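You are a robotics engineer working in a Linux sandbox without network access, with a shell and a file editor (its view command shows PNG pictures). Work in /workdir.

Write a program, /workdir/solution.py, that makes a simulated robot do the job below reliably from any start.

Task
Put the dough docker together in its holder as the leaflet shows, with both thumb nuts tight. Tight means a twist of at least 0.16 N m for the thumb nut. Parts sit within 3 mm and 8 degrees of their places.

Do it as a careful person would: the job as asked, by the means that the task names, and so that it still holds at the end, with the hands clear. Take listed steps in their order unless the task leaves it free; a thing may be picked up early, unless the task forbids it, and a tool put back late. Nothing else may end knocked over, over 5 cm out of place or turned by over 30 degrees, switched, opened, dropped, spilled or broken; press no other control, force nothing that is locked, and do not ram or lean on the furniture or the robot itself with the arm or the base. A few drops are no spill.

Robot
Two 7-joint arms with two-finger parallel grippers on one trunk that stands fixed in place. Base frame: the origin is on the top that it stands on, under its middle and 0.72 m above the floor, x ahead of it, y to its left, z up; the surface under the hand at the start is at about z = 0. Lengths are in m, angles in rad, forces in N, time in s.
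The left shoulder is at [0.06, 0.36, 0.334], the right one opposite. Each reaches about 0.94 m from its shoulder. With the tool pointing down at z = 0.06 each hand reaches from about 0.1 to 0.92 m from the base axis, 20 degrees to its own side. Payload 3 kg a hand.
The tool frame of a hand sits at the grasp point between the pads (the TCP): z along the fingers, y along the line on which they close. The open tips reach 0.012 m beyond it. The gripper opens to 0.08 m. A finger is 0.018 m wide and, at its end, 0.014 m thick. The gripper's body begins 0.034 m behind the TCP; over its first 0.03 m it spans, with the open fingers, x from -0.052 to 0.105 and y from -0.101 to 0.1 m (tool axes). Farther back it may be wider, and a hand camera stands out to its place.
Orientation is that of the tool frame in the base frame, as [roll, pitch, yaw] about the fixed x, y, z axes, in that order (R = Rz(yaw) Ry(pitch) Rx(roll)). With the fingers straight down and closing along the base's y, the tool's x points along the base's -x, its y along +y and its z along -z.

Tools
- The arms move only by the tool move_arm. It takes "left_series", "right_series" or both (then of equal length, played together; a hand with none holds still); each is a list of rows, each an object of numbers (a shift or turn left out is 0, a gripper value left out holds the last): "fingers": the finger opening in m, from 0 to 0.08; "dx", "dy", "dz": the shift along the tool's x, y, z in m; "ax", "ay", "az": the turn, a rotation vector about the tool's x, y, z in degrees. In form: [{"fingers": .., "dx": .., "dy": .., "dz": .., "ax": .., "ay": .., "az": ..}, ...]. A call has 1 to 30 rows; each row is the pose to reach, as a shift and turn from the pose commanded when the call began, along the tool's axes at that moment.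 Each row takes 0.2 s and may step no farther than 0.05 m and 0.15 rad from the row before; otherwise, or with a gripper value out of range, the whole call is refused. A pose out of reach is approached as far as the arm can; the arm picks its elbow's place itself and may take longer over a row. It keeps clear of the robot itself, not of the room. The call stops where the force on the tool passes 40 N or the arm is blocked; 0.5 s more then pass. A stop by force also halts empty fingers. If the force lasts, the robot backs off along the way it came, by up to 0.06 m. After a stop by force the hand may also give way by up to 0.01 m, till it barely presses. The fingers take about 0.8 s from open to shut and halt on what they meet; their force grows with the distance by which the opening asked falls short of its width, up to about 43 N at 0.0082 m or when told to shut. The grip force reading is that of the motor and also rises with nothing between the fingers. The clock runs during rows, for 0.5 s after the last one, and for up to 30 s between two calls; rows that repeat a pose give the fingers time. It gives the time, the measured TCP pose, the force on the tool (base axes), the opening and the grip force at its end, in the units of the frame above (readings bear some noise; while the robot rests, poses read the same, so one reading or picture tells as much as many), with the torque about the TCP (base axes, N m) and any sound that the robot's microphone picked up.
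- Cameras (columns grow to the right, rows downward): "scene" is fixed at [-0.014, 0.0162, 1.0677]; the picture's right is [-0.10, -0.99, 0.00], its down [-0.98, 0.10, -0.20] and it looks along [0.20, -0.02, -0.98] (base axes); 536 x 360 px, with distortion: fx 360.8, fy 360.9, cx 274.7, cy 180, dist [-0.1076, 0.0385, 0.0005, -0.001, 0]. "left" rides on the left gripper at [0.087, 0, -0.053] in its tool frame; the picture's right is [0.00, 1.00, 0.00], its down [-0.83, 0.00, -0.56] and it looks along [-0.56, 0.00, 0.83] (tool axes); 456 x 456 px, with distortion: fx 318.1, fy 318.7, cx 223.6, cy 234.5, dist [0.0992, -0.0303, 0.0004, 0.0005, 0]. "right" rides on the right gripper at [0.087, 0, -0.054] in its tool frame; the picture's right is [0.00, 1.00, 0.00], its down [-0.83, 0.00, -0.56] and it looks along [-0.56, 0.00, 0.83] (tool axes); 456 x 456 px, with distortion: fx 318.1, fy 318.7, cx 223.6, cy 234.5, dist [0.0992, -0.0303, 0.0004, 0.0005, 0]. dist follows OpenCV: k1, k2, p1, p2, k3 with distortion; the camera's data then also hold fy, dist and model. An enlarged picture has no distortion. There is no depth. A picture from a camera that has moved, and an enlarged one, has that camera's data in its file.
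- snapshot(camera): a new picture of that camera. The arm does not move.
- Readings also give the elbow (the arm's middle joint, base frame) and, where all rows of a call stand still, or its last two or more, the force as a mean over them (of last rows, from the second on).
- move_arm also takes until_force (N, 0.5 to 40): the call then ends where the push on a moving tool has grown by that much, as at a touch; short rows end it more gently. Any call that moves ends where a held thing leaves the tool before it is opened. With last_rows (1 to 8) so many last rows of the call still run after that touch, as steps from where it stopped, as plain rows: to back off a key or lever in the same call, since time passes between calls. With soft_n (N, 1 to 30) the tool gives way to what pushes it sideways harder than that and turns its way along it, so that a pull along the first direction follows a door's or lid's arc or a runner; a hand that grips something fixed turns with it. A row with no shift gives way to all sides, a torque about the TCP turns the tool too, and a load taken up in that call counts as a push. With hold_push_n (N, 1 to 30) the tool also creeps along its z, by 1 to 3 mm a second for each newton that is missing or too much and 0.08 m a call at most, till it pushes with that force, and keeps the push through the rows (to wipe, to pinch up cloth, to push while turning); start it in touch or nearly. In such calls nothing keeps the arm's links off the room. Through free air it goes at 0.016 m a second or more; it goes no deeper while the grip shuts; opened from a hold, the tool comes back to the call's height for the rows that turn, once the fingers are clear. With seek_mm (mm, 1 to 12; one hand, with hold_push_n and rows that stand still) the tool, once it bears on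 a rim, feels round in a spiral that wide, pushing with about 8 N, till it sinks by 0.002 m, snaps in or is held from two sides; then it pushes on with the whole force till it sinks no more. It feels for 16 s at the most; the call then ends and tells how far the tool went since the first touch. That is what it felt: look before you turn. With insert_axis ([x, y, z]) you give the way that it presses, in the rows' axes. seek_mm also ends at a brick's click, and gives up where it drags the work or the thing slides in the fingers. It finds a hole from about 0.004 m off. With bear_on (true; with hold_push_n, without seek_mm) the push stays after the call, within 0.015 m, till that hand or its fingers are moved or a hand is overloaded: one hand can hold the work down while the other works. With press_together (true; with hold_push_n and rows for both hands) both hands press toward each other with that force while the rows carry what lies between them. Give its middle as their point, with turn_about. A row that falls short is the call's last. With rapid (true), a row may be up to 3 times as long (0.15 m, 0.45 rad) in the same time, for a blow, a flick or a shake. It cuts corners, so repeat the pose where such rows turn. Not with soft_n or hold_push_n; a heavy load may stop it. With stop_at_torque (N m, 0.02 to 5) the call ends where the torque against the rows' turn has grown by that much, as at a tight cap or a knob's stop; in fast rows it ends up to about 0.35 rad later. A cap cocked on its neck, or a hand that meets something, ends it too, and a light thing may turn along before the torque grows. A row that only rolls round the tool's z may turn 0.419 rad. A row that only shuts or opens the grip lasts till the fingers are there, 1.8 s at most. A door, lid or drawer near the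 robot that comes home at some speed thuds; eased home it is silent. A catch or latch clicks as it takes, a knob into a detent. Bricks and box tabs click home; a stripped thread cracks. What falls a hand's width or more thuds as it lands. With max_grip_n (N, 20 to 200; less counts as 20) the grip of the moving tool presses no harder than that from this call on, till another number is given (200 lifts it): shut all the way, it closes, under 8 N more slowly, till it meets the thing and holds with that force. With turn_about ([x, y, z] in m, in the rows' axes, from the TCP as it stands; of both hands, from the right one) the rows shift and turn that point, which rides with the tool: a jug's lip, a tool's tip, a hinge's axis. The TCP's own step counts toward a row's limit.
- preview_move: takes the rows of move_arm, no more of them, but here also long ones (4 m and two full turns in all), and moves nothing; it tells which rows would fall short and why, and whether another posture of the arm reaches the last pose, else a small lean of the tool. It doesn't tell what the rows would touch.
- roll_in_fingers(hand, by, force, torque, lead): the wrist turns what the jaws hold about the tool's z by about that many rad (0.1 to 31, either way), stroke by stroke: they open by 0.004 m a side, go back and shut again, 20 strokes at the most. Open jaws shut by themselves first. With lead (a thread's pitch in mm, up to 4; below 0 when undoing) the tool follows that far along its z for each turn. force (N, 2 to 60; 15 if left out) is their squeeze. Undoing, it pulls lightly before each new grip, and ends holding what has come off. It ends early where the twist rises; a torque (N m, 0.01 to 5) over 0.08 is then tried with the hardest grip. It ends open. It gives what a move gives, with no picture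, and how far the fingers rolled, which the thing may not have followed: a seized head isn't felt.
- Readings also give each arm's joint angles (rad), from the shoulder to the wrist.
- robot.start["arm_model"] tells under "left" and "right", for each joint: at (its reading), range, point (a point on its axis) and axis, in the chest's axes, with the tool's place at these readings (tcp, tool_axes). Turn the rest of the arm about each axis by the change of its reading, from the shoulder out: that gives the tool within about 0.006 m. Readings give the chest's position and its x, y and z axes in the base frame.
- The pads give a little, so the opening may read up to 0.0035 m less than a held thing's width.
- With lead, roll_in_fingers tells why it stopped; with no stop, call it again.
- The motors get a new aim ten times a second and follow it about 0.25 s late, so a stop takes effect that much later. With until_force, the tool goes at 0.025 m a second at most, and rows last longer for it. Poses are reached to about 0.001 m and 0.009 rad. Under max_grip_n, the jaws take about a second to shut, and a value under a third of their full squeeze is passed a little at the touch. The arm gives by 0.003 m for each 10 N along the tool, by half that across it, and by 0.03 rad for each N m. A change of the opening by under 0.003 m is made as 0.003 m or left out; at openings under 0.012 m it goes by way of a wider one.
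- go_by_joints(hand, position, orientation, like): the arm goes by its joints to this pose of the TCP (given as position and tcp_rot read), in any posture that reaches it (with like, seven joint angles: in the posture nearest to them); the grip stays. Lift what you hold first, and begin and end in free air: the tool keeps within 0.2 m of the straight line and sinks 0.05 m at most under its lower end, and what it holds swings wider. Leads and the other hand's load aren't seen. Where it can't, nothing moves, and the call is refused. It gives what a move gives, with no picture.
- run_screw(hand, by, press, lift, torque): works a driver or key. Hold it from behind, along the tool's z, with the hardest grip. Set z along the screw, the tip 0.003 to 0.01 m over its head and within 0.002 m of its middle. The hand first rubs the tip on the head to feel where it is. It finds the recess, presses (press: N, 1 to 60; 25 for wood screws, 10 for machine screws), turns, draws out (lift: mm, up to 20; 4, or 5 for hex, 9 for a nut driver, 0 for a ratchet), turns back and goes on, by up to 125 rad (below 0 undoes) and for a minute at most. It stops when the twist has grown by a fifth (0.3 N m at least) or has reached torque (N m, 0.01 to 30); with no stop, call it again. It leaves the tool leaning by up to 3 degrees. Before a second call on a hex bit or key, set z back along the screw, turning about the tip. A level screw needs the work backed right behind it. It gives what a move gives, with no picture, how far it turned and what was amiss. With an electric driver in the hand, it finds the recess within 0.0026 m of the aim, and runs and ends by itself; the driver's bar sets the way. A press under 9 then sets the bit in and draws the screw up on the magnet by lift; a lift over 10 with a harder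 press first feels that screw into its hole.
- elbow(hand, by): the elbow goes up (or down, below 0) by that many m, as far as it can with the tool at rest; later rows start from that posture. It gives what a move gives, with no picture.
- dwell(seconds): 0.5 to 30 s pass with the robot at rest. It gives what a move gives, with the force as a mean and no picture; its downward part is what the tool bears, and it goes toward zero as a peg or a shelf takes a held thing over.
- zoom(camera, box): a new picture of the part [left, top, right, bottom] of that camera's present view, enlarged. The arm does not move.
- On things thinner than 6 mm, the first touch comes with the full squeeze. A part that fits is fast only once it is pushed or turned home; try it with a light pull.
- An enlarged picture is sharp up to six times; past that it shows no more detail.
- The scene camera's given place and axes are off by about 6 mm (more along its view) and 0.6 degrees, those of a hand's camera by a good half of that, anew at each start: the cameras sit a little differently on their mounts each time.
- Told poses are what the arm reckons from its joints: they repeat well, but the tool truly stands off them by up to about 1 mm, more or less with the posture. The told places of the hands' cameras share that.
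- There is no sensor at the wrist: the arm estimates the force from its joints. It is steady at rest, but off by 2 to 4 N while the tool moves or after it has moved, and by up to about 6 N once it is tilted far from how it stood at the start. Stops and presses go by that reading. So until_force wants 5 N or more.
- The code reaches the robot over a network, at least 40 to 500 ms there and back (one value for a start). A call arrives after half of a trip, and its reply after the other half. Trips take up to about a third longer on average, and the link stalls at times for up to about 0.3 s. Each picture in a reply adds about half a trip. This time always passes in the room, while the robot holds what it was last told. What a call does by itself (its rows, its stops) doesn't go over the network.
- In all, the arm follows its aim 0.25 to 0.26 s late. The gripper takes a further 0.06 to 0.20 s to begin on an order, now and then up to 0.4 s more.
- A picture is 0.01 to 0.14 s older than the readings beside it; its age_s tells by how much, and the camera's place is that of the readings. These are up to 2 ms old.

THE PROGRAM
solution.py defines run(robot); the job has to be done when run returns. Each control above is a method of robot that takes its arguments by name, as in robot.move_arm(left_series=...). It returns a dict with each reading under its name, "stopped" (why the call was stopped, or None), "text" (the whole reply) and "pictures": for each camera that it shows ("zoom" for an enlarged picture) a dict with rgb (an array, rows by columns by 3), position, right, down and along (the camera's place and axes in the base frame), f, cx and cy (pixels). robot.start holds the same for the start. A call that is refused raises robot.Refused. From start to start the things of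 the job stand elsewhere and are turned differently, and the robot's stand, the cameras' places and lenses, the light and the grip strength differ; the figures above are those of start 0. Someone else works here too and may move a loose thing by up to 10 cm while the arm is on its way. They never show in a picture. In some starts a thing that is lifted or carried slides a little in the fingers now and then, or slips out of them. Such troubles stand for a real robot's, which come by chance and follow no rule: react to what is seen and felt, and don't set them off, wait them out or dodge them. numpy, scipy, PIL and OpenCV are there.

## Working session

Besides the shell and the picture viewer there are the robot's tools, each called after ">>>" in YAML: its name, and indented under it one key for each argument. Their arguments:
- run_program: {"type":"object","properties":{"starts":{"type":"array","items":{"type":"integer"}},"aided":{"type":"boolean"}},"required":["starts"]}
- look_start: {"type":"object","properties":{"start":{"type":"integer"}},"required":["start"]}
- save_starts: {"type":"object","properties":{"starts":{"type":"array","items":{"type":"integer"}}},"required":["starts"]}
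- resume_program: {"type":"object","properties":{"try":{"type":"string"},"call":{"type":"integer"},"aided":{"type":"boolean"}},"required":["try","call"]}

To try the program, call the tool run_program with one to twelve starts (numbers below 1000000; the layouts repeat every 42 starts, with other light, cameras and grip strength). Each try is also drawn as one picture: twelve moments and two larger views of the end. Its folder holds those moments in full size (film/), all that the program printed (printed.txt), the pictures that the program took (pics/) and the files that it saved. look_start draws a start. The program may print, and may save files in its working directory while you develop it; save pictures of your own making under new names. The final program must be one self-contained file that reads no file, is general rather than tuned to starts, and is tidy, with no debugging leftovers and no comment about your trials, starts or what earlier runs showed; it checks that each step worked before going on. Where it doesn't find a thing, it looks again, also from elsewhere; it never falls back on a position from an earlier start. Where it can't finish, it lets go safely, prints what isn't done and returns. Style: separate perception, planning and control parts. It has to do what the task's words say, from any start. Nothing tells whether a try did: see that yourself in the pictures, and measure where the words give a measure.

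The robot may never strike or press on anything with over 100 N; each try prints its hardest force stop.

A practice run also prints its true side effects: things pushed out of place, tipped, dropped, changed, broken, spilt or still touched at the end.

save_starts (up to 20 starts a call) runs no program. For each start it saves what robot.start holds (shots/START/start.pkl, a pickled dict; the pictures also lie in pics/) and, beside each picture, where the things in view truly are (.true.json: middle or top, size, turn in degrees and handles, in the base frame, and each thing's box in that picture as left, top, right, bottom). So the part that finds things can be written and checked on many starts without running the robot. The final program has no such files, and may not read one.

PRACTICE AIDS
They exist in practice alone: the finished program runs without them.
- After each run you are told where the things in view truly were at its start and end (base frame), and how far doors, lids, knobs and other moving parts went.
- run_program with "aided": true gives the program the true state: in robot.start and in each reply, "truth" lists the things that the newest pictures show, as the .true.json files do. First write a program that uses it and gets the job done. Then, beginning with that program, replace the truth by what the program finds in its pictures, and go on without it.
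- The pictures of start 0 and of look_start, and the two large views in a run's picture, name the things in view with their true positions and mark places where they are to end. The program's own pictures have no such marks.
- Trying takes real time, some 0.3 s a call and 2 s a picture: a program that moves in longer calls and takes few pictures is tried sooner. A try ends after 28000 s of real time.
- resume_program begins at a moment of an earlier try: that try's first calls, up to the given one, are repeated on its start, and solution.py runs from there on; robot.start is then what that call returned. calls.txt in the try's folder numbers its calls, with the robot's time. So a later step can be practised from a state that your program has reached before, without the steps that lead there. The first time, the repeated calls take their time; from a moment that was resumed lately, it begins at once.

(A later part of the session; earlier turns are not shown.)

```bash
cd /workdir && wc src/*.py && cat src/g_job.py
```

```text
   88   355  2753 src/a_common.py
  186  1074  7933 src/b_models.py
  206  1329 10663 src/c_vision.py
  208  1256 10047 src/d_survey.py
  417  2831 22166 src/e_plan.py
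  180   950  8808 src/f_control.py
  584  3036 28049 src/g_job.py
 1869 10831 90419 total


# ======================================================================================
# The job
# ======================================================================================

ORDER = ("collar", *("wheel", "spacer") * 5, "wheel", "collar", "plate", "nut", "nut")
AXLE_LENGTH = 0.1445
PLATE_DEPTH = 0.010
LOOSE_NUT_RISE = 0.0116
TWIST_WANTED = 0.22
STATIONS = (("right", 0.42, -0.28, 15), ("right", 0.22, -0.28, 30), ("right", 0.22, -0.04, 30),
            ("left", 0.42, -0.02, 15), ("left", 0.42, 0.22, 15), ("left", 0.22, 0.22, 30))
STATION_HEIGHT, UNSEEN_BEYOND = 0.45, 0.65
SPANS = {"collar": 0.014, "spacer": 0.013, "wheel": 0.03, "plate": 0.041, "nut": 0.016}
SURE = 0.75


class Bench:
    """The two hands, and what is known of the things on the top."""

    def __init__(self, robot):
        self.frame, self.columns, self.parts = None, cKDTree([-UP]), []
        unseen = Room([Block(Pose([UNSEEN_BEYOND + 1, 0, 0]), (1, 2), 0, 2.0)], self.columns)
        self.hands = {side: Hand(robot, side, unseen) for side in SIDES}
        self.models = {side: hand.model for side, hand in self.hands.items()}
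        self.active = None
        self.to_do = list(ORDER)
        self.stack_depth, self.nuts_on = AXLE_LENGTH, []
        self.strain = {}

    def other(self, side):
        return self.hands[SIDES[1 - SIDES.index(side)]]

    def use(self, side):
        """The hand of this side, once the other one is out of its way."""
        self.other(side).park()
        self.active = side
        return self.hands[side]

    def stud(self, index):
        return self.frame @ Pose([index * STUD_SPAN * MM, 0, 0])

    def rooms(self, without=None):
        top = self.frame.t[2] - self.stack_depth + 0.02 * bool(self.nuts_on)
        blocks = robot_blocks(self.models.values()) + wall_blocks(self.frame) + holder_blocks(self.frame, top)
        blocks += [block_of(part) for part in self.parts if part is not without]
        return {side: Room(blocks, self.columns, self.other(side).parked_balls) for side in SIDES}

    def station_views(self, side, x, y, tilt, count=3):
        hand = self.use(side)
        R = pointing_down(0, tilt * DEG)
        pose = Pose((x, y, STATION_HEIGHT) - R @ hand.camera.t, R)
        if not hand.travel(pose):
            return []
        if hand.width < WIDEST - 5 * MM:
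            hand.open()
        views = [hand.look_wide()]
        for shift in ((0.045, 0, 0), (0, 0.045, 0))[:count - 1]:
            hand.move(pose.shifted(shift))
            views.append(hand.look_wide())
        return views

    def survey(self):
        """Looks the top over, calibrates both cameras on the frame, and maps parts and obstacles."""
        groups = [(station[0], self.station_views(*station)) for station in STATIONS]
        views = [view for _, group in groups for view in group]
        self.take_holder(views)
        self.calibrate_cameras()
        for side, group in groups:
            for view in group:
                view.camera = view.told @ self.hands[side].mount
        at_axle = Pose(self.frame.t, pointing_down(0)).at_height(0.135)
        self.strain = {side: float(shortfall(model.solve([at_axle])[1][0], 0.2)) for side, model in self.models.items()}
        raised = np.vstack([raised_points(group) for _, group in groups if group])
        known = robot_blocks(self.models.values()) + wall_blocks(self.frame) + holder_blocks(self.frame, 0.0)
        self.note(parts_in_all(views))
        self.columns = cKDTree(columns_under(raised, known + [block_of(part) for part in self.parts if part.score > 0.8]))
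        for hand in self.hands.values():
            hand.room = Room(wall_blocks(self.frame), self.columns)

    def take_holder(self, views):
        holder = find_holder(views)
        if holder.score < 0.3:
            raise GaveUp("the holder is not in sight")
        self.frame = holder.pose

    def frame_shape(self):
        depth = self.stack_depth / MM
        bare = [min(45.0, depth), 40.0 if depth > Stud.LENGTH - 3 else depth]
        return Frame([0 if index in self.nuts_on else length for index, length in enumerate(bare)])

    def frame_view(self, hand, radius):
        return hand.look_at(self.frame @ (np.array([STUD_SPAN / 2, 0, -12]) * MM), radius)

    def sight_frame(self, hand, wanted):
        """Views of the studs from several sides, with the fit of the frame in each."""
        inward = -1 if hand.side == "left" else 1
        views, frames = [], []
        for distance, yaw, tilt in ((0.17, 0, 10), (0.3, 0, 20), (0.15, 45, 30), (0.13, 90, 0), (0.13, 40, -5), (0.13, -15, 0)):
            middle = self.frame @ np.array([STUD_SPAN * MM / 2, 0, 0])
            pose = hand.aimed_at(middle, distance, inward * yaw * DEG, tilt * DEG)
            if not views and not hand.travel(pose.at_height(max(pose.t[2], TRAVEL_HEIGHT))):
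                continue
            if not hand.move(pose):
                continue
            view = self.frame_view(hand, 0.05 if views else 0.06)
            fit = find_frame(view, self.frame_shape(), self.frame, rough=not views)
            if fit.score > 0.4:
                views.append(view)
                frames.append(fit.pose)
                self.frame = frames[0]
            if len(views) == wanted:
                break
        return views, frames

    def calibrate_camera(self, hand):
        """Finds how a hand's camera sits on its mount. Returns the frame as that hand then sees it, or None."""
        hand.mount = Pose()
        views, frames = self.sight_frame(hand, 6)
        if len(views) < 3:
            return None
        hand.mount, self.frame, miss = calibrate(views, frames)
        hand.tip_height = self.frame.t[2]
        return self.frame if miss < 0.6 * MM else None

    def calibrate_cameras(self):
        for _ in range(3):
            left, right = (self.calibrate_camera(self.use(side)) for side in SIDES)
            if left and right and np.linalg.norm(left.t - right.t) < 4 * MM:
                return
            self.find_holder_again()
        raise GaveUp("the cameras do not agree on where the frame's studs are")

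    def find_holder_again(self):
        self.take_holder([view for station in STATIONS for view in self.station_views(*station, count=2)])

    def refit_frame(self, hand):
        """Measures the frame anew, for it has play in its holder. Returns whether it is in sight."""
        guess = self.frame.at_height(hand.tip_height)
        for radius in (0.004, 0.02):
            fit = locate(self.frame_view(hand, 0.04 + radius), self.frame_shape(), [guess], radius,
                         (0.005, 0.005, 0.0003, 0.015, 0.015, 0.03))
            if fit.score > 0.45:
                self.frame = fit.pose
                return True
        return False

    def recover_frame(self):
        """Finds the frame again, in case its holder was moved."""
        self.find_holder_again()
        if not self.sight_frame(self.hands[self.active], 1)[0]:
            raise GaveUp("the frame's studs are not in sight")

    def note(self, sightings):
        """Takes in parts that were seen; they replace what was thought to be in their places.

        Returns whether any of them is news.
        """
        news = False
        for seen in sightings:
            if within(self.frame.inverse() @ seen.pose.t, HOLDER):
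                continue
            same = [part for part in self.parts if overlap(part, seen) or overlap(seen, part)]
            if len(same) == 1 and same[0].kind == seen.kind:
                news |= differs(same[0], seen.pose)
                same[0].pose, same[0].score = seen.pose, max(seen.score, same[0].score)
            elif seen.score > 0.8 or not same:
                self.parts = [part for part in self.parts if part not in same] + [seen]
                news = True
        return news

    def glance(self, hand):
        return self.note([part for part in parts_in(hand.look_wide()) if part.score > SURE])

    def lacks(self, kind):
        """Whether fewer parts of this kind are known than are still to be put on."""
        return sum(part.kind == kind and part.score > SURE for part in self.parts) < self.to_do.count(kind)

    def search(self, kind):
        """Looks from one station after another, the nearest first, until no part of this kind is lacking."""
        here = self.hands[self.active].pose.t[:2]
        for station in sorted(STATIONS, key=lambda station: (station[0] != self.active, np.linalg.norm(here - station[1:3]))):
            if self.lacks(kind):
                self.note(parts_in_all(self.station_views(*station)))


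class Fetcher:
    """Finds a part on the top and brings it up in one hand."""

    def __init__(self, bench):
        self.bench = bench
        self.failed, self.searched = [], set()

    def choose(self, kind):
        """The part to take next: a sure one near the axle, where the room shrinks as the stack grows."""
        bench = self.bench
        if bench.lacks(kind) and (kind not in self.searched or not any(part.kind == kind for part in bench.parts)):
            bench.search(kind)
            self.searched.add(kind)
        parts = [part for part in bench.parts if part.kind == kind]
        if not parts:
            raise GaveUp(f"no {kind} is in sight")
        return min(parts, key=lambda part: (part.score < SURE, part.snags, np.linalg.norm(part.pose.t[:2] - bench.frame.t[:2])))

    def best_way(self, part):
        """A reach at which to take a part, or one with a shift by which to slide it out first; None if there is neither.

        A wheel's pins give no hold to a hand that leans far.
        """
        bench, rooms = self.bench, self.bench.rooms(part)

        def effort(grasp):
            return grasp.cost + bench.strain[grasp.side] + 0.1 * (grasp.side != bench.active)

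        grasp = min(plan_grasps(part, bench.models, rooms, self.failed), key=effort, default=None)
        if part.score > SURE and (grasp is None or (part.kind == "wheel" and not is_upright(grasp.pose))):
            return plan_slide(part, bench.models, rooms, self.failed) or (grasp, None)
        return grasp, None

    def fetch(self, kind):
        """Returns the hand that holds a part of this kind, and the part's pose in the tool's frame."""
        bench = self.bench
        for _ in range(24):
            part = self.choose(kind)
            planned, (reach, shift) = part.pose, self.best_way(part)
            if reach is None:
                self.pass_over(part)
            elif self.hover(reach) and not bench.glance(bench.hands[reach.side]):
                hand = bench.hands[reach.side]
                if shift is not None:
                    self.slide(part, planned, reach, shift)
                elif self.close_on(part, planned, reach):
                    bench.parts.remove(part)
                    hand.load, held = kind, hand.pose.inverse() @ part.pose
                    return hand, held.shifted((0, -held.t[1], 0))
                hand.rise(TRAVEL_HEIGHT)
                hand.open()
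                bench.glance(hand)
        raise GaveUp(f"no {kind} could be picked up")

    def pass_over(self, part):
        """Lets others of its kind go before a part that cannot be reached; in the end, failed ways get a new chance."""
        part.snags += 1
        if part.score < SURE or part.snags > 5:
            self.forget(part)
        elif part.snags > 3:
            self.failed.clear()

    def forget(self, part):
        self.bench.parts.remove(part)
        self.searched.discard(part.kind)

    def hover(self, reach):
        """Goes above a reach with open fingers. Returns whether the arm came there."""
        hand = self.bench.use(reach.side)
        hand.rise(TRAVEL_HEIGHT, WIDEST)
        if hand.width < WIDEST - 5 * MM:
            hand.open()
        there = hand.travel(backed_off(reach.pose, TRAVEL_HEIGHT), reach.angles)
        if not there:
            self.failed.append(reach)
        return there

    def measure(self, hand, part):
        """Measures a part from close by. Returns whether it is there."""
        view = hand.look_at(part.pose.t, SPANS[part.kind] + 0.008)
        guesses = [part.pose.turned(yaw * DEG * UP) for yaw in ((-5, 0, 5) if part.shape.period else (0,))]
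        fit = locate(view, part.shape, guesses, 0.008, (0.01, 0.01, 0.001, 0.01, 0.01, 0.1))
        moved = fit.pose.t - part.pose.t
        least = 0.35 if np.linalg.norm(moved) < 3 * MM else 0.55
        there = fit.score > least * part.shape.usual_score and abs(moved[2]) < 3 * MM
        if there:
            part.pose = fit.pose
        return there

    def close_on(self, part, planned, grasp):
        """Grips a part with a grasp made for it at the pose `planned`. Returns whether it is between the fingers."""
        hand = self.bench.hands[grasp.side]
        if not hand.sink(backed_off(follow(grasp.pose, part, planned), grasp.pose.t[2] + 0.03), grasp.opening):
            self.failed.append(grasp)
            return False
        if not self.measure(hand, part):
            self.failed.append(grasp)
            self.forget(part)
            return False
        pose = follow(grasp.pose, part, planned)
        hand.feel(backed_off(pose, pose.t[2] + 0.022), pose)
        if hand.is_at(pose, 2.5 * MM):
            hand.grip()
            if hand.holds(part.kind) or (part.kind == "wheel" and not is_upright(pose) and hand.width > 0.03):
                return True
            hand.open(grasp.opening)
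        part.snags += 1
        if part.snags > 1 or not (hand.stopped or hand.is_at(pose, 0.005)):
            self.failed.append(grasp)
        return False

    def slide(self, part, planned, reach, shift):
        """Drags or pushes a part over the top to where there is room to take it."""
        hand, pose = self.bench.hands[reach.side], follow(reach.pose, part, planned)
        if reach.closes:
            ready = self.close_on(part, planned, reach)
        else:
            hand.open(reach.opening)
            ready = hand.sink(backed_off(pose, pose.t[2] + 0.015)) and hand.feel(pose)
            self.failed.append(reach)
        if ready:
            start = hand.pose
            if not hand.feel(start.shifted(shift * (1 if reach.closes else 1 + 0.005 / np.linalg.norm(shift))), force=12):
                self.failed.append(reach)
            part.pose = part.pose.shifted((hand.pose.t - start.t) * (1, 1, 0))
            if reach.closes:
                hand.open(reach.opening)
            else:
                hand.move(hand.pose.shifted(-0.004 * shift / np.linalg.norm(shift)))

    def put_down(self, hand, held):
        """Lays what a hand holds on an open place, from where it can be taken afresh."""
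        bench, kind, up = self.bench, hand.load, held.R[:, 2]
        tilt = np.clip(np.arctan2(up[0], -up[2]), -25 * DEG, 44 * DEG)
        tried = []
        for rest in plan_rests(kind, hand.side, hand.model, bench.rooms()[hand.side], tilt):
            if len(tried) == 6 or any(np.linalg.norm(rest.pose.t - other.pose.t) < 0.05 for other in tried):
                continue
            tried.append(rest)
            if hand.travel(backed_off(rest.pose, TRAVEL_HEIGHT), rest.angles) and hand.sink(backed_off(rest.pose, 0.04)):
                hand.feel(rest.pose, force=6)
                lying = hand.pose @ held
                bench.parts.append(Part(kind, upright([*lying.t[:2], SHAPES[kind].height * MM], lying.yaw), SURE + 0.01))
                hand.open(rest.opening)
                hand.rise(TRAVEL_HEIGHT)
                return
        raise GaveUp(f"there is no room to put down the {kind}")


class Assembler:
    """Puts the parts in their places, one after another, and checks each."""

    def __init__(self, bench):
        self.bench, self.fetcher = bench, Fetcher(bench)
        self.held = None
        self.trim = {side: np.zeros(3) for side in SIDES}

    def seat(self, kind, stud, phase):
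        """The pose in which a part is to end."""
        bench = self.bench
        frame = upright(bench.stud(stud).t, bench.frame.yaw + phase)
        depth = Stud.LENGTH * MM if kind == "plate" else bench.stack_depth
        if kind == "plate":
            frame = Pose((bench.stud(0).t + bench.stud(1).t) / 2, frame.R)
        return frame.shifted((SHAPES[kind].height * MM - depth) * UP)

    def tool_for(self, kind, goal):
        """The tool pose that puts the held part at the goal, with the fingers across the frame."""
        period = SHAPES[kind].period or 1e-3
        tool = goal @ self.held.inverse()
        off = wrap(self.bench.frame.yaw - heading(tool))
        return tool.turned(period * np.round(off / period) * UP, goal.t)

    def suits(self, hand, tool):
        """Whether the part lies in the fingers so that the hand can lower it at this pose."""
        return (is_upright(tool) and abs(self.held.t[0]) < 0.014
                and hand.model.solve([tool.at_height(TRAVEL_HEIGHT), tool.at_height(0.135)])[1].min() > 0.03)

    def lookout(self, tool):
        """A pose with these axes from which the camera sees both studs below a held part."""
        ahead = turn(heading(tool) * UP) @ np.array([0.04 + 0.08 * tilt_of(tool), 0, 0])
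        return Pose(self.bench.frame.t + ahead, tool.R).at_height(TRAVEL_HEIGHT)

    def measure_held(self, hand):
        """Measures how the part lies in the fingers now."""
        shape, guess = SHAPES[hand.load], hand.pose @ self.held
        for reach in (0.008, 0.014):
            view = hand.look_at(guess.t, SPANS[hand.load] + reach)
            fit = locate(view, shape, [guess], reach, (0.004, 0.004, 0.002, 0.1, 0.1, 0.1))
            if fit.score > 0.45 * shape.usual_score:
                self.held = hand.pose.inverse() @ fit.pose
                return

    def sight_studs(self, hand):
        """Measures the frame from the lookout, or from beside it. Returns whether it is in sight."""
        lookout = hand.pose
        return self.bench.refit_frame(hand) or any(hand.move(lookout.shifted(shift)) and self.bench.refit_frame(hand)
                                                   for shift in ((0.02, 0.02, 0), (0.02, -0.02, 0.02)))

    def line_up(self, hand, seat):
        """Brings the held part just over the tip. Returns whether the hand could do so."""
        kind = hand.load
        for gap in (0.015, 0.005):
            self.measure_held(hand)
            above = self.tool_for(kind, seat.at_height(self.bench.frame.t[2] + SHAPES[kind].height * MM + gap))
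            if not (self.suits(hand, above) and hand.move(above, step=Hand.GENTLE_STEP)):
                return False
        return True

    def lower(self, hand, seat):
        """Lowers the held part as far as the hand can go with it. Returns whether it went that far.

        Where the part catches at the start of its close fit, the hand tries again a little aside.
        """
        kind, frame = hand.load, self.bench.frame
        seated = self.tool_for(kind, seat).shifted(self.trim[hand.side])
        end = seated.at_height(max(seated.t[2] + 1.5 * MM, deepest_over_studs(seated, frame)))
        gate = seated.t[2] + frame.t[2] + SHAPES[kind].height * MM - seat.t[2]
        gate -= 0.0 if kind in ("plate", "nut") else Stud.LENGTH * MM
        enough = gate - 2.8 * MM if kind == "nut" else end.t[2] + 2.5 * MM
        if not hand.feel(end.at_height(gate + 2.5 * MM)):
            return False
        for aside in (np.zeros(3), *(1 * MM * turn(step * 144 * DEG * UP)[:, 0] for step in range(5))):
            hand.home_in(end.shifted(aside).at_height(gate + 2.5 * MM))
            hand.feel(end.shifted(aside))
            if hand.pose.t[2] < enough:
                self.trim[hand.side] += 0.5 * aside
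                return True
            hand.move(hand.pose.at_height(gate + 2.5 * MM))
        return False

    def thread(self, hand, stud, phase):
        """Carries the held part to its stud, lowers it and lets go. Returns whether it came to that."""
        bench, kind = self.bench, hand.load
        for _ in range(3):
            tool = self.tool_for(kind, self.seat(kind, stud, phase))
            if not (self.suits(hand, tool) and hand.travel(self.lookout(tool))):
                break
            if not self.sight_studs(hand):
                self.fetcher.put_down(hand, self.held)
                bench.recover_frame()
                return False
            seat = self.seat(kind, stud, phase)
            if self.line_up(hand, seat) and self.lower(hand, seat):
                hand.open(WIDTHS[kind] + SPARE_OPENING)
                return True
            print(f"the {kind} does not go on; trying again")
            hand.move(hand.pose.at_height(max(hand.pose.t[2], bench.frame.t[2] + 0.03)), step=0.005)
        self.fetcher.put_down(hand, self.held)
        return False

    def measure_placed(self, hand, kind, guess, play):
        """The fit of a part on its stud, which may be up to `play` above or below the guess."""
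        view = hand.look_at(guess.t, SPANS[kind] + 0.006 + play)
        shape = SHAPES[kind]
        guesses = [guess.shifted(rise * UP).turned(yaw * UP) for rise in np.arange(-play, play + 1e-4, 1.5 * MM)
                   for yaw in (shape.yaws - 12 * DEG if kind == "wheel" else (0,))]
        best = sorted(guesses, key=lambda pose: -fit_score(view, shape, pose, 3.0))[:3]
        return max((locate(view, shape, [pose], 0.002, (0.001, 0.001, 0.002, 0.03, 0.03, 0.1), tries=1) for pose in best),
                   key=lambda fit: fit.score)

    def inspect(self, hand, kind, seat):
        """The pose of a part that is seen to be down on its seat, or None if no view shows it there."""
        hand.rise(self.bench.frame.t[2] + 0.05, WIDEST)
        for yaw in (None, 25, -25):
            if yaw is not None:
                pose = hand.aimed_at(seat.t, 0.22, self.bench.frame.yaw + yaw * DEG, 0.0)
                if not hand.travel(pose.at_height(TRAVEL_HEIGHT)):
                    continue
            fit = self.measure_placed(hand, kind, seat, 3 * MM)
            if fit.score > 0.45 * SHAPES[kind].usual_score and abs(fit.pose.t[2] - seat.t[2]) < 3.5 * MM:
                return fit.pose
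        return None

    def put_on(self, kind, stud, phase=0.0):
        """Sets a part of this kind on a stud. Returns the hand that did it and where the part is seen."""
        bench = self.bench
        for _ in range(10):
            try:
                hand, self.held = self.fetcher.fetch(kind)
                if not self.thread(hand, stud, phase):
                    continue
            except Slipped as slip:
                print(slip)
                hand = bench.hands[bench.active]
                hand.open()
            if np.linalg.norm((hand.pose.t - bench.stud(stud).t)[:2]) < 0.06:
                seat = self.seat(kind, stud, phase)
                placed = self.inspect(hand, kind, seat.at_height(bench.frame.t[2] + LOOSE_NUT_RISE) if kind == "nut" else seat)
                if placed:
                    return hand, placed
            self.fetcher.searched.discard(kind)
            hand.rise(TRAVEL_HEIGHT)
            bench.glance(hand)
        raise GaveUp(f"the {kind} could not be put in its place")

    def stagger(self, hand, seat):
        """Turns a wheel on the axle until its pins point as the leaflet shows. Returns whether they are seen to."""
        bench = self.bench
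        for allowed in np.array([3, 3, 3, 5, 5, 6]) * DEG:
            wheel = self.inspect(hand, "wheel", seat)
            if wheel is None or abs(wrap(wheel.yaw - seat.yaw, Wheel.PITCH)) < allowed:
                return wheel is not None
            nudge = plan_nudge(wheel, seat, hand.side, hand.model, bench.rooms()[hand.side])
            if nudge is None or not hand.travel(backed_off(nudge[0].pose, TRAVEL_HEIGHT), nudge[0].angles):
                hand = bench.use(bench.other(hand.side).side)
                hand.travel(self.lookout(Pose(R=pointing_down(bench.frame.yaw))))
                continue
            way = nudge[1]
            hand.grip()
            if hand.sink(backed_off(way[0], way[0].t[2] + 0.012)) and hand.feel(way[0]):
                hand.feel(*way[1:3], force=6)
                hand.move(way[3], step=0.005)
            hand.rise(bench.frame.t[2] + 0.05)
            hand.open()
        return False

    def regrip_nut(self, hand, nut, back, force):
        """Winds the open hand back, centres it on the nut and grips. Returns the nut's pose."""
        if back:
            hand.roll(back)
        for _ in range(3):
            fit = self.measure_placed(hand, "nut", nut, 1.5 * MM)
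            if fit.score > 0.4:
                hand.move(Pose(fit.pose.t + 1 * MM * UP, pointing_down(heading(hand.pose))))
                hand.grip(force)
                return upright(fit.pose.t)
            hand.roll(0.4)
        raise GaveUp("the nut is not in sight on its stud")

    def tighten(self, hand, nut, seat):
        """Turns a nut down in a grip that slips before the thread can suffer. Returns the twist that it bears.

        Slipping fingers shake the wheels round, so the last turns go step by step and end when the twist rises.
        The twist reading is rough, so it has to pass the mark twice, with no long free run in between.
        """
        opening, passed = WIDTHS["nut"] + 0.01, []
        hand.move(Pose(nut.t + 1 * MM * UP, pointing_down(heading(hand.pose))), opening=opening, step=0.005)
        for _ in range(30):
            back, forth = hand.room_to_roll()
            nut = self.regrip_nut(hand, nut, back if forth < 1.5 else 0.0, Hand.NUT_GRIP)
            if nut.t[2] > seat.t[2] + 2.8 * MM:
                hand.roll(hand.room_to_roll()[1], lead=THREAD_LEAD, press=0.5 * MM)
                hand.open(opening)
                continue
            if hand.roll_until_twist(TWIST_WANTED) > 2.5:
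                passed.clear()
            twist = hand.let_go_twist(opening)
            passed += [twist] * (twist > TWIST_WANTED)
            if len(passed) == 2:
                return min(passed)
        raise GaveUp("a nut does not come tight")

    def assemble(self):
        bench, wheel_seat = self.bench, None
        while bench.to_do:
            kind = bench.to_do[0]
            if kind == "nut":
                stud = 1 - len(bench.nuts_on)
                hand, nut = self.put_on(kind, stud)
                bench.nuts_on.append(stud)
                print(f"nut tight with {self.tighten(hand, nut, self.seat(kind, stud, 0.0)):.2f} N m")
            else:
                phase = Wheel.PITCH / 2 * (kind == "wheel" and bench.to_do.count(kind) % 2)
                hand, _ = self.put_on(kind, 0, phase)
                if kind == "wheel":
                    wheel_seat = self.seat(kind, 0, phase)
                if wheel_seat and kind != "plate" and not self.stagger(hand, wheel_seat) and kind != "wheel":
                    print(f"Not done: the pins of wheel {6 - bench.to_do.count('wheel')} are not seen to point as they should.")
                bench.stack_depth = PLATE_DEPTH if kind == "plate" else bench.stack_depth - SHAPES[kind].height * MM
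            bench.to_do.pop(0)

    def clear_hands(self):
        """Puts down what a hand still holds, and draws both hands away."""
        for hand in self.bench.hands.values():
            try:
                if hand.load:
                    self.fetcher.put_down(hand, self.held)
            except (GaveUp, Slipped) as trouble:
                print(trouble)
                hand.load = None
                hand.feel(hand.pose.at_height(0.02), force=6)
            if hand.width < WIDEST - 5 * MM:
                hand.open(min(hand.width + SPARE_OPENING, WIDEST))
            hand.rise(TRAVEL_HEIGHT)


def run(robot):
    bench = Bench(robot)
    assembler = Assembler(bench)
    try:
        bench.survey()
        assembler.assemble()
    except (GaveUp, robot.Refused) as trouble:
        print(f"Not done, because {trouble}. Still to do: {', '.join(bench.to_do)}.")
    finally:
        assembler.clear_hands()
```

```bash
cd /workdir && cat src/e_plan.py
```

```text
# ======================================================================================
# Planning: the arms, the room they have, and the choice of a grasp
# ======================================================================================

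class ArmModel:
    """The kinematics of one arm, for many postures at once. The robot gives its own links a berth."""
    BERTH = 0.022
    EASY = np.array([0.0, 0.2, 0.0, 2.2, 0.0, 0.8, -0.6])
    ELBOW_SWING, ELBOW_RESERVE = 0.9, 0.07

    def __init__(self, start, side):
        model = start["arm_model"][side]
        chest = Pose(start["chest position"], np.transpose(start["chest axes"]))
        self.rest, self.limits = np.array(model["at"]), np.array(model["range"]).T
        self.limits[:, 2] = -self.ELBOW_SWING, self.ELBOW_SWING
        self.limits[1, 3] -= self.ELBOW_RESERVE
        self.points = chest @ model["point"]
        self.axes = np.array([axis / np.linalg.norm(axis) for axis in np.array(model["axis"]) @ chest.R.T])
        self.tool = chest @ Pose(model["tcp"], Rotation.from_matrix(np.transpose(model["tool_axes"])).as_matrix())

    def forward(self, angles):
        """The tool's positions and axes, and each joint's point and axis."""
        R, t = np.tile(np.eye(3), (len(angles), 1, 1)), np.zeros((len(angles), 3))
        points, axes = [], []
        for point, axis, change in zip(self.points, self.axes, (angles - self.rest).T):
            points.append(R @ point + t)
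            axes.append(R @ axis)
            R = R @ Rotation.from_rotvec(np.outer(change, axis)).as_matrix()
            t = points[-1] - R @ point
        return R @ self.tool.t + t, R @ self.tool.R, np.stack(points, 1), np.stack(axes, 1)

    def facing(self, poses):
        """Easy postures that face the poses and have the wrist rolled for them."""
        angles = np.tile(self.EASY, (len(poses), 1))
        ahead = np.array([pose.t for pose in poses]) - self.points[0]
        angles[:, 0] = np.arctan2(ahead[:, 1], ahead[:, 0]) * self.axes[0, 2]
        _, R, _, axes = self.forward(angles)
        roll = np.array([heading(pose) - heading(Pose(R=now)) for pose, now in zip(poses, R)]) * np.sign(axes[:, 6, 2])
        middle = self.limits[:, 6].mean()
        angles[:, 6] = np.clip(middle + wrap(angles[:, 6] + roll - middle), *self.limits[:, 6])
        return angles

    def solve(self, poses, seeds=None):
        """Joint angles for the poses, and how far they stay from their stops (below 0: out of reach)."""
        seeds = self.facing(poses) if seeds is None else np.broadcast_to(seeds, (len(poses), 7))
        goal_t, goal_R = np.array([pose.t for pose in poses]), np.array([pose.R for pose in poses])
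        angles = seeds.copy()
        for count in range(50):
            t, R, points, axes = self.forward(angles)
            error = np.c_[goal_t - t, 0.3 * turn_vector(goal_R @ R.transpose(0, 2, 1))]
            jacobian = np.concatenate([np.cross(axes, t[:, None] - points), 0.3 * axes], axis=2).transpose(0, 2, 1)
            inverse = np.linalg.solve(jacobian @ jacobian.transpose(0, 2, 1) + 1e-4 * np.eye(6), jacobian).transpose(0, 2, 1)
            wish = 0.5 * (np.clip(angles, self.limits[0] + 0.4, self.limits[1] - 0.4) - angles) + 0.04 * (seeds - angles)
            wish *= count < 42
            step = wish + np.einsum("nij,nj->ni", inverse, error - np.einsum("nij,nj->ni", jacobian, wish))
            angles = np.clip(angles + step / np.maximum(1, np.abs(step).max(axis=1, keepdims=True) / 0.3), *self.limits)
        margin = np.minimum(angles - self.limits[0], self.limits[1] - angles).min(axis=1)
        return angles, np.where(np.linalg.norm(error, axis=1) < MM, margin, -1.0)

    def forearm(self, angles):
        """Balls (centres, radii) that cover the arm from the elbow to the wrist."""
        _, R, points, axes = self.forward(angles)
        elbow, wrist, side = points[:, 3], points[:, 4], points[:, 4] - 0.075 * axes[:, 5]
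        knuckle = points[:, 6] - 0.107 * R[:, :, 2]
        centres = [elbow, 0.7 * elbow + 0.3 * wrist, 0.45 * elbow + 0.55 * wrist, 0.25 * elbow + 0.75 * side,
                   side, wrist, (wrist + knuckle) / 2, knuckle]
        return np.stack(centres, 1), np.array([0.11, 0.08, 0.07, 0.055, 0.056, 0.056, 0.056, 0.056])

    def whole(self, angles):
        """Balls that cover the arm in one posture from its shoulder to its hand."""
        t, _, points, axes = (found[0] for found in self.forward(angles[None]))
        centres, radii = self.forearm(angles[None])
        shoulder = [points[1] + s * out * axes[1] - drop * UP for s in (-1, 1) for out, drop in ((0.07, 0), (0.035, 0.08))]
        upper = [points[1] + share * (points[3] - points[1]) for share in (0.3, 0.6)]
        radii = np.r_[radii, [0.06] * 4, 0.08, 0.08, 0.12] + self.BERTH
        return np.vstack([centres[0], shoulder, upper, (t + points[6]) / 2]), radii


def lattice(xs, ys, zs, step=0.011):
    """Points on the level layers `zs` of a box."""
    spans = (np.linspace(low, high, int(np.ceil((high - low) / step)) + 1) for low, high in (xs, ys))
    return np.stack(np.meshgrid(*spans, zs), axis=-1).reshape(-1, 3)


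FINGER_TIP = 0.012
HAND_BODY = np.vstack([lattice((-0.022, 0.022), (-0.101, 0.101), (-0.034, -0.08)),
                       lattice((-0.03, 0.03), (-0.095, 0.095), (-0.115,), 0.02),
                       lattice((-0.052, -0.03), (-0.016, 0.016), (-0.042, -0.08)),
                       lattice((0.075, 0.098), (-0.013, 0.013), (-0.047,)),
                       lattice((0.03, 0.111), (-0.013, 0.013), (-0.067,), 0.014),
                       circle(45, -105)[0][::3] * MM, circle(45, -150)[0][::3] * MM])


def finger_points(opening, width):
    """Points on all that the fingers sweep as they close from this opening to this width."""
    one = np.vstack([lattice((-0.009, 0.009), (width / 2, opening / 2 + 0.014), (FINGER_TIP, 0.002), 0.007),
                     lattice((-0.011, 0.011), (width / 2, opening / 2 + 0.026), (-0.014,), 0.013)])
    return np.vstack([one, one * (1, -1, 1)])


@dataclass
class Block:
    """An upright box with rounded corners."""
    pose: Pose
    half: tuple
    radius: float
    top: float
    bottom: float = -1.0

    def distance(self, points):
        local = np.abs((points[..., :2] - self.pose.t[:2]) @ turn(self.pose.yaw * UP)[:2, :2])
        beside = np.linalg.norm(np.maximum(local - self.half, 0), axis=-1) - self.radius
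        above = np.maximum(points[..., 2] - self.top, self.bottom - points[..., 2])
        return np.hypot(np.maximum(beside, 0), np.maximum(above, 0)) + np.minimum(np.maximum(beside, above), 0)


def block_of(part):
    reach = (Wheel.REACH if part.kind == "wheel" else part.shape.radius) * MM
    return Block(part.pose, (Plate.half * MM * (part.kind == "plate"), 0.0), reach, part.pose.t[2])


def holder_blocks(frame, stack_top):
    """The holder with its rails and handle rest, and the frame with what is on its axle."""
    def block(back, front, half, radius, top):
        return Block(frame @ Pose([(back + front) / 2, 0, 0]), ((front - back) / 2, half), radius, top)

    tip, span = frame.t[2], STUD_SPAN * MM
    return [block(*HOLDER[0], HOLDER[1], 0, 0.011), block(HOLDER[0][0], 0.09, HOLDER[1], 0, 0.022),
            block(0.139, 0.164, 0.027, 0, 0.092), block(span, 0.19, 0, 0.016, 0.098),
            block(0, 0, 0, 0.005, tip), block(span, span, 0, 0.009, tip),
            block(0, 0, 0, Wheel.REACH * MM, min(stack_top, tip - 0.029)),
            block(0, span, 0, 0.014, stack_top * (stack_top > tip - 0.015))]


WALL_AHEAD = 0.448


def wall_blocks(frame):
    """The wall behind the holder, and the window sill that juts out from it."""
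    return [Block(frame @ Pose([WALL_AHEAD + 1, 0, 0]), (1, 2), 0, 2.0),
            Block(frame @ Pose([WALL_AHEAD, -0.5, 0]), (0.046, 0.636), 0, 0.194, 0.15)]


def robot_blocks(models):
    """The columns under the shoulders, as wide as the robot takes them, and the trunk's foot, neck, bracket and pole."""
    columns = [Block(Pose(model.points[0]), (0, 0), *size)
               for model in models for size in ((0.104, 0.15, 0.035), (0.082, 0.33))]
    return columns + [Block(Pose(), (0, 0), 0.051, 0.052), Block(Pose([-0.035, 0, 0]), (0.072, 0.03), 0, 0.09),
                      Block(Pose(), (0.069, 0.022), 0.004, 0.11, 0.088), Block(Pose(), (0, 0), 0.034, 0.11),
                      Block(Pose([-0.05, 0, 0]), (0.05, 0), 0.022, 1.0)]


def columns_under(points, known, step=6 * MM):
    """Fills the space under raised points, leaving out specks and the blocks that are known anyway."""
    points = points[np.min([block.distance(points) for block in known], axis=0) > 0.02]
    cells, counts = np.unique(np.round(points / step), axis=0, return_counts=True)
    tree = cKDTree(cells)
    cells = cells[np.array([counts[near].sum() for near in tree.query_ball_point(cells, 2.5)]) >= 45]
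    filled = [cell - (0, 0, drop) for cell in cells for drop in range(int(cell[2]))]
    return np.unique(np.reshape(filled + [(0, 0, -1000)], (-1, 3)), axis=0) * step


class Room:
    """What the hands must keep clear of."""
    FAR = 0.06

    def __init__(self, blocks, columns, balls=((), ())):
        self.blocks, self.columns, self.balls = blocks, columns, balls

    def distance(self, points):
        flat = points.reshape(-1, 3)
        nearest = np.minimum(self.columns.query(flat, distance_upper_bound=2 * self.FAR)[0] - 3 * MM, 2 * self.FAR)
        middle = flat.mean(axis=0)
        reach = np.linalg.norm(flat - middle, axis=1).max() + 2 * self.FAR
        for block in self.blocks:
            if block.distance(middle) < reach:
                nearest = np.minimum(nearest, block.distance(flat))
        for centre, radius in zip(*self.balls):
            if np.linalg.norm(centre - middle) - radius < reach:
                nearest = np.minimum(nearest, np.linalg.norm(flat - centre, axis=1) - radius)
        return nearest.reshape(points.shape[:-1])

    def around(self, poses, points):
        """For each tool pose, the least room around points that ride with the tool."""
        return self.distance(np.array([pose @ points for pose in poses])).min(axis=1)

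    def around_arm(self, model, angles):
        centres, radii = model.forearm(angles)
        return (self.distance(centres[:, 2:]) - radii[2:]).min(axis=1)

    def around_swing(self, model, start, stop):
        """The least room around the forearm and the hand while the joints turn evenly between two postures."""
        postures = np.linspace(start, stop, 20)
        poses = [Pose(t, R) for t, R in zip(*model.forward(postures)[:2])]
        hand = np.vstack([HAND_BODY[::3], finger_points(WIDEST, 0.0)[::3]])
        return min(self.around_arm(model, postures).min(), self.around(poses, hand).min())


TRAVEL_HEIGHT, BEND_HEIGHT = 0.28, 0.07
WIDTHS = {"collar": 0.025, "spacer": 0.022, "wheel": 0.057, "plate": 0.028, "nut": 0.026}
WIDEST, SPARE_OPENING = 0.08, 0.012


@dataclass
class Reach:
    """A tool pose near the top, with the posture in which the arm comes to rest above it.

    The fingers come down with `opening` and close to `width` there.
    """
    side: str
    pose: Pose
    opening: float
    width: float
    angles: np.ndarray
    cost: float

    @property
    def closes(self):
        return self.width < self.opening

    def is_like(self, other):
        return (self.side == other.side and np.linalg.norm(self.pose.t - other.pose.t) < 0.015
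                and np.linalg.norm(turn_vector(self.pose.R @ other.pose.R.T)) < 17 * DEG)


def backed_off(pose, height):
    """The pose drawn back to this height: along the fingers while it is below the bend, then straight up."""
    along = min(height, max(BEND_HEIGHT, pose.t[2]))
    return pose.shifted(pose.R[:, 2] * (along - pose.t[2]) / pose.R[2, 2]).at_height(height)


def shortfall(have, want):
    return np.maximum(0, 1 - have / want) ** 2


def rate_reaches(side, model, room, poses, opening, width):
    """The poses that the arm can come down to, and close its fingers at, with room to spare."""
    if not poses:
        return []
    fingers = room.around(poses, finger_points(opening, width))
    body = np.full(len(poses), room.FAR)
    free = np.flatnonzero(fingers > 1 * MM)
    for rise in (0, 0.025, 0.06, 0.11, 0.18, 0.26):
        if len(free):
            raised = [backed_off(poses[i], poses[i].t[2] + rise) for i in free]
            points = np.vstack([HAND_BODY, finger_points(opening, opening)]) if rise > 0.05 else HAND_BODY
            body[free] = np.minimum(body[free], room.around(raised, points))
            free = free[body[free] > 3 * MM]
    if not len(free):
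        return []
    poses = [poses[i] for i in free]
    angles, margin = model.solve(poses)
    arm = room.around_arm(model, angles)
    for share in (0.4, 1):
        angles, spare = model.solve([backed_off(pose, pose.t[2] + share * (TRAVEL_HEIGHT - pose.t[2])) for pose in poses], angles)
        margin, arm = np.minimum(margin, spare), np.minimum(arm, room.around_arm(model, angles))
    stretch = np.array([np.linalg.norm((pose.t - model.points[0])[:2]) for pose in poses])
    costs = (shortfall(fingers[free], 0.008) + 2 * shortfall(body[free], 0.025) + 2 * shortfall(arm, 0.03)
             + 1.5 * shortfall(margin, 0.35) + 2 * np.maximum(0, stretch - 0.55)
             + 0.06 * np.abs([heading(pose) for pose in poses]))
    return [Reach(side, pose, opening, width, posture, cost) for pose, posture, cost, ok
            in zip(poses, angles, costs, (margin > 0.04) & (arm > 0)) if ok]


def tips_at(point, yaw, tilt, height, aside=0.0):
    """The tool pose whose fingertips have a point this far aside, and their lowest edge at this height."""
    R = pointing_down(yaw, tilt)
    on_pad = np.array([0.008 * min(0, np.sin(tilt)), aside, 0.008])
    return Pose(point - R @ on_pad, R).at_height(height + FINGER_TIP * np.cos(tilt) + 0.009 * abs(np.sin(tilt)))


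def is_upright(tool):
    """Whether a hand leans little enough to lower a part over the studs."""
    return -5 * DEG < tilt_of(tool) < 20 * DEG and abs(tool.R[2, 1]) < 0.2


def follow(tool, part, before):
    """A tool pose that was planned for a part at the pose `before`, moved along with the part."""
    spin = wrap(part.pose.yaw - before.yaw, part.shape.period) if part.shape.period else 0.0
    return tool.turned(spin * UP, before.t).shifted((part.pose.t - before.t) * (1, 1, 0))


def grasp_yaws(part, count=24):
    """A wheel is taken by two pins on each side, and the plate across its width."""
    if part.kind == "wheel":
        return part.pose.yaw + (np.arange(12) + 0.5) * Wheel.PITCH
    if part.kind == "plate":
        return part.pose.yaw + np.arange(2) * np.pi
    return np.arange(count) * 2 * np.pi / count


def plan_grasps(part, models, rooms, failed=()):
    """Ways to take a part, leaving out those like any that failed.

    Where an upright hand is cramped, it tilts, takes the plate near an end, or stands aside with
    its fingers wide open, so that they sweep the part to their middle as they close.
    """
    width, height = WIDTHS[part.kind], 0.005 if part.kind == "nut" else 0.0015
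    sweep = (WIDEST - width - SPARE_OPENING) / 2
    ends = part.pose @ np.outer((-0.024, 0, 0.024) if part.kind == "plate" else (0,), (1, 0, 0))
    steep, middle = (0, -25, -18, -10, 30, 44), [part.pose.t]
    tiers = ((middle, (0,), 0, 24, 0.0), (middle, (14,), 0, 24, 0.35), (middle, (0, 14), sweep, 24, 0.6),
             (ends, steep, 0, 24, 0.9), (ends, steep, sweep, 24, 1.2), (ends, (-30, 48), sweep + 0.003, 72, 4.0))
    grasps = []
    for points, tilts, aside, count, extra in tiers:
        if not any(grasp.cost < extra for grasp in grasps):
            poses = [tips_at(point, yaw, tilt * DEG, height, offset) for point in points
                     for yaw in grasp_yaws(part, count) for tilt in tilts for offset in {-aside, aside}]
            opening = WIDEST if aside else width + SPARE_OPENING
            for side in rooms:
                for grasp in rate_reaches(side, models[side], rooms[side], poses, opening, width):
                    grasp.cost += extra + 0.4 * abs(tilt_of(grasp.pose))
                    if not any(grasp.is_like(other) for other in failed):
                        grasps.append(grasp)
    return grasps


def free_shifts(part, room, ahead):
    """Shifts by which a part can slide this way, each with the room that an upright hand has at its end."""
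    block, found = block_of(part), []
    middles = part.pose @ np.outer(np.linspace(-1, 1, 5) * block.half[0], (1, 0, 0)) - 4 * MM * UP
    shaft = np.vstack([HAND_BODY[::2] - (0, 0, rise) for rise in (0, 0.1, 0.2)])
    for shift in np.outer((0.02, 0.04, 0.06, 0.08), ahead):
        end = part.pose.t + shift
        if room.distance(middles + shift).min() < block.radius + 0.004 or end[0] < min(part.pose.t[0], 0.08):
            break
        holds = [tips_at(end, yaw, 0.0, 0.002) for yaw in grasp_yaws(part)]
        found.append((shift, min(room.around(holds, shaft).max(), 0.03) - 0.5 * max(0.0, 0.16 - end[0])))
    return found


def pushing_poses(part, yaw, opening):
    """Tool poses that stand behind a part with the closed fingertips, or with one of the open ones."""
    block, ahead = block_of(part), turn(yaw * UP)[:, 0]
    behind = block.radius + block.half[0] * abs(ahead @ part.pose.R[:, 0]) + 0.005
    aside, thick = (opening / 2 + 0.007, 0.007) if opening else (0.0, 0.014)
    poses = [tips_at(part.pose.t - (behind + half) * ahead, yaw + quarter * np.pi / 2, tilt * DEG, 0.002, offset)
             for quarter, half in enumerate((0.01, thick) * 2) for tilt in (0, -14, -25, 20, 40) for offset in {-aside, aside}]
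    return [pose for pose in poses if block.distance(pose @ finger_points(opening, opening)).min() > 1 * MM]


def plan_slide(part, models, rooms, failed=()):
    """The best way to drag or push a part out into the open, as a reach and a shift, or None."""
    def best_two(reaches):
        return sorted((reach for reach in reaches if not any(map(reach.is_like, failed))), key=lambda reach: reach.cost)[:2]

    grasps, slides = plan_grasps(part, models, rooms, failed), []
    for yaw in part.pose.yaw + np.arange(12) * np.pi / 6:
        ends = free_shifts(part, rooms[SIDES[0]], turn(yaw * UP)[:, 0])
        for side, room in rooms.items() if ends else ():
            pushes = [push for opening in (0.0, WIDEST)
                      for push in rate_reaches(side, models[side], room, pushing_poses(part, yaw, opening), opening, opening)]
            for reach in best_two(grasp for grasp in grasps if grasp.side == side) + best_two(pushes):
                stops = [reach.pose.shifted(1.08 * shift) for shift, _ in ends]
                way, cost = rate_reaches(side, models[side], room, stops, reach.opening, reach.width), reach.cost
                for stop, wanted, (shift, openness) in zip(way, stops, ends):
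                    if stop.pose is not wanted:
                        break
                    cost = max(cost, stop.cost)
                    slides.append((cost + (not reach.closes) - 150 * openness, reach, shift))
    return min(slides, key=lambda slide: slide[0])[1:] if slides else None


def plan_swing(model, room, here, angles, there, like):
    """The ends of a swing and the posture at its far end; ends near the wall are drawn back until there is room."""
    swings = []
    for back in (0.0, 0.04, 0.08, 0.12, 0.17):
        start, stop = (pose.shifted(np.clip(pose.t[0] - 0.38, 0, back) * np.array([-1, 0, 0.25])) for pose in (here, there))
        postures = model.solve([start, stop], np.array([angles, like]))[0] if back else (angles, like)
        swings.append((room.around_swing(model, *postures), start, stop, postures[1]))
        if swings[-1][0] > 0.025:
            break
    return max(swings, key=lambda swing: swing[0])[1:]


def plan_rests(kind, side, model, room, tilt):
    """Open places on the top where a hand with this tilt can put down what it holds, the best first."""
    spots = lattice((0.15, 0.47), (-0.36, 0.36), (0.005,), 0.02)
    reach = {"wheel": 0.029, "plate": 0.05}.get(kind, 0.013)
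    costs = (2 * shortfall(room.distance(spots) - reach, 0.04) + 3 * shortfall(room.distance(spots + 0.05 * UP), 0.12)
             + 0.3 * np.abs(spots[:, 1]))
    rests = []
    for i in [i for i in np.argsort(costs) if room.distance(spots[i]) > reach + 0.008][:60:2]:
        poses = [tips_at(spots[i], yaw, tilt, 0.003) for yaw in np.arange(6) * np.pi / 3]
        for rest in rate_reaches(side, model, room, poses, WIDTHS[kind] + SPARE_OPENING, 0.0):
            rest.cost += costs[i]
            rests.append(rest)
    return sorted(rests, key=lambda rest: rest.cost)


def plan_nudge(wheel, seat, side, model, room):
    """Tool poses that bring a corner of the closed fingertips between two pins and turn the wheel to its seat."""
    error = wrap(wheel.yaw - seat.yaw, Wheel.PITCH)

    def wedge(gap, corner, radius, off):
        R = pointing_down(gap + np.pi - corner * np.pi / 4, -12 * DEG)
        point = wheel.at_height(seat.t[2] - 4 * MM).t + radius * np.array([np.cos(gap + off), np.sin(gap + off), 0])
        return Pose(point - R @ (-0.009, corner * 0.014, FINGER_TIP - 2.5 * MM), R)

    ways = []
    for gap in seat.yaw + (np.arange(12) + 0.5) * Wheel.PITCH:
        for corner in (-1, 1):
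            way = [wedge(gap, corner, *stop) for stop in ((0.037, error), (0.026, error), (0.0235, -0.15 * error), (0.037, 0))]
            reaches = rate_reaches(side, model, room, way[:3], 0.0, 0.0)
            if len(reaches) == 3:
                ways.append((max(reach.cost for reach in reaches), reaches[0], way))
    return min(ways, key=lambda way: way[0])[1:] if ways else None


def deepest_over_studs(tool, frame):
    """The lowest height of the tool at which the hand's body still clears the tips of both studs."""
    body = tool @ HAND_BODY
    tips = frame @ np.array([[0, 0, 0], [STUD_SPAN * MM, 0, 0]])
    over = np.linalg.norm(body[:, None, :2] - tips[:, :2], axis=2).min(axis=1) < 0.014
    return frame.t[2] + 0.006 - np.min(body[over, 2] - tool.t[2], initial=0.034)
```

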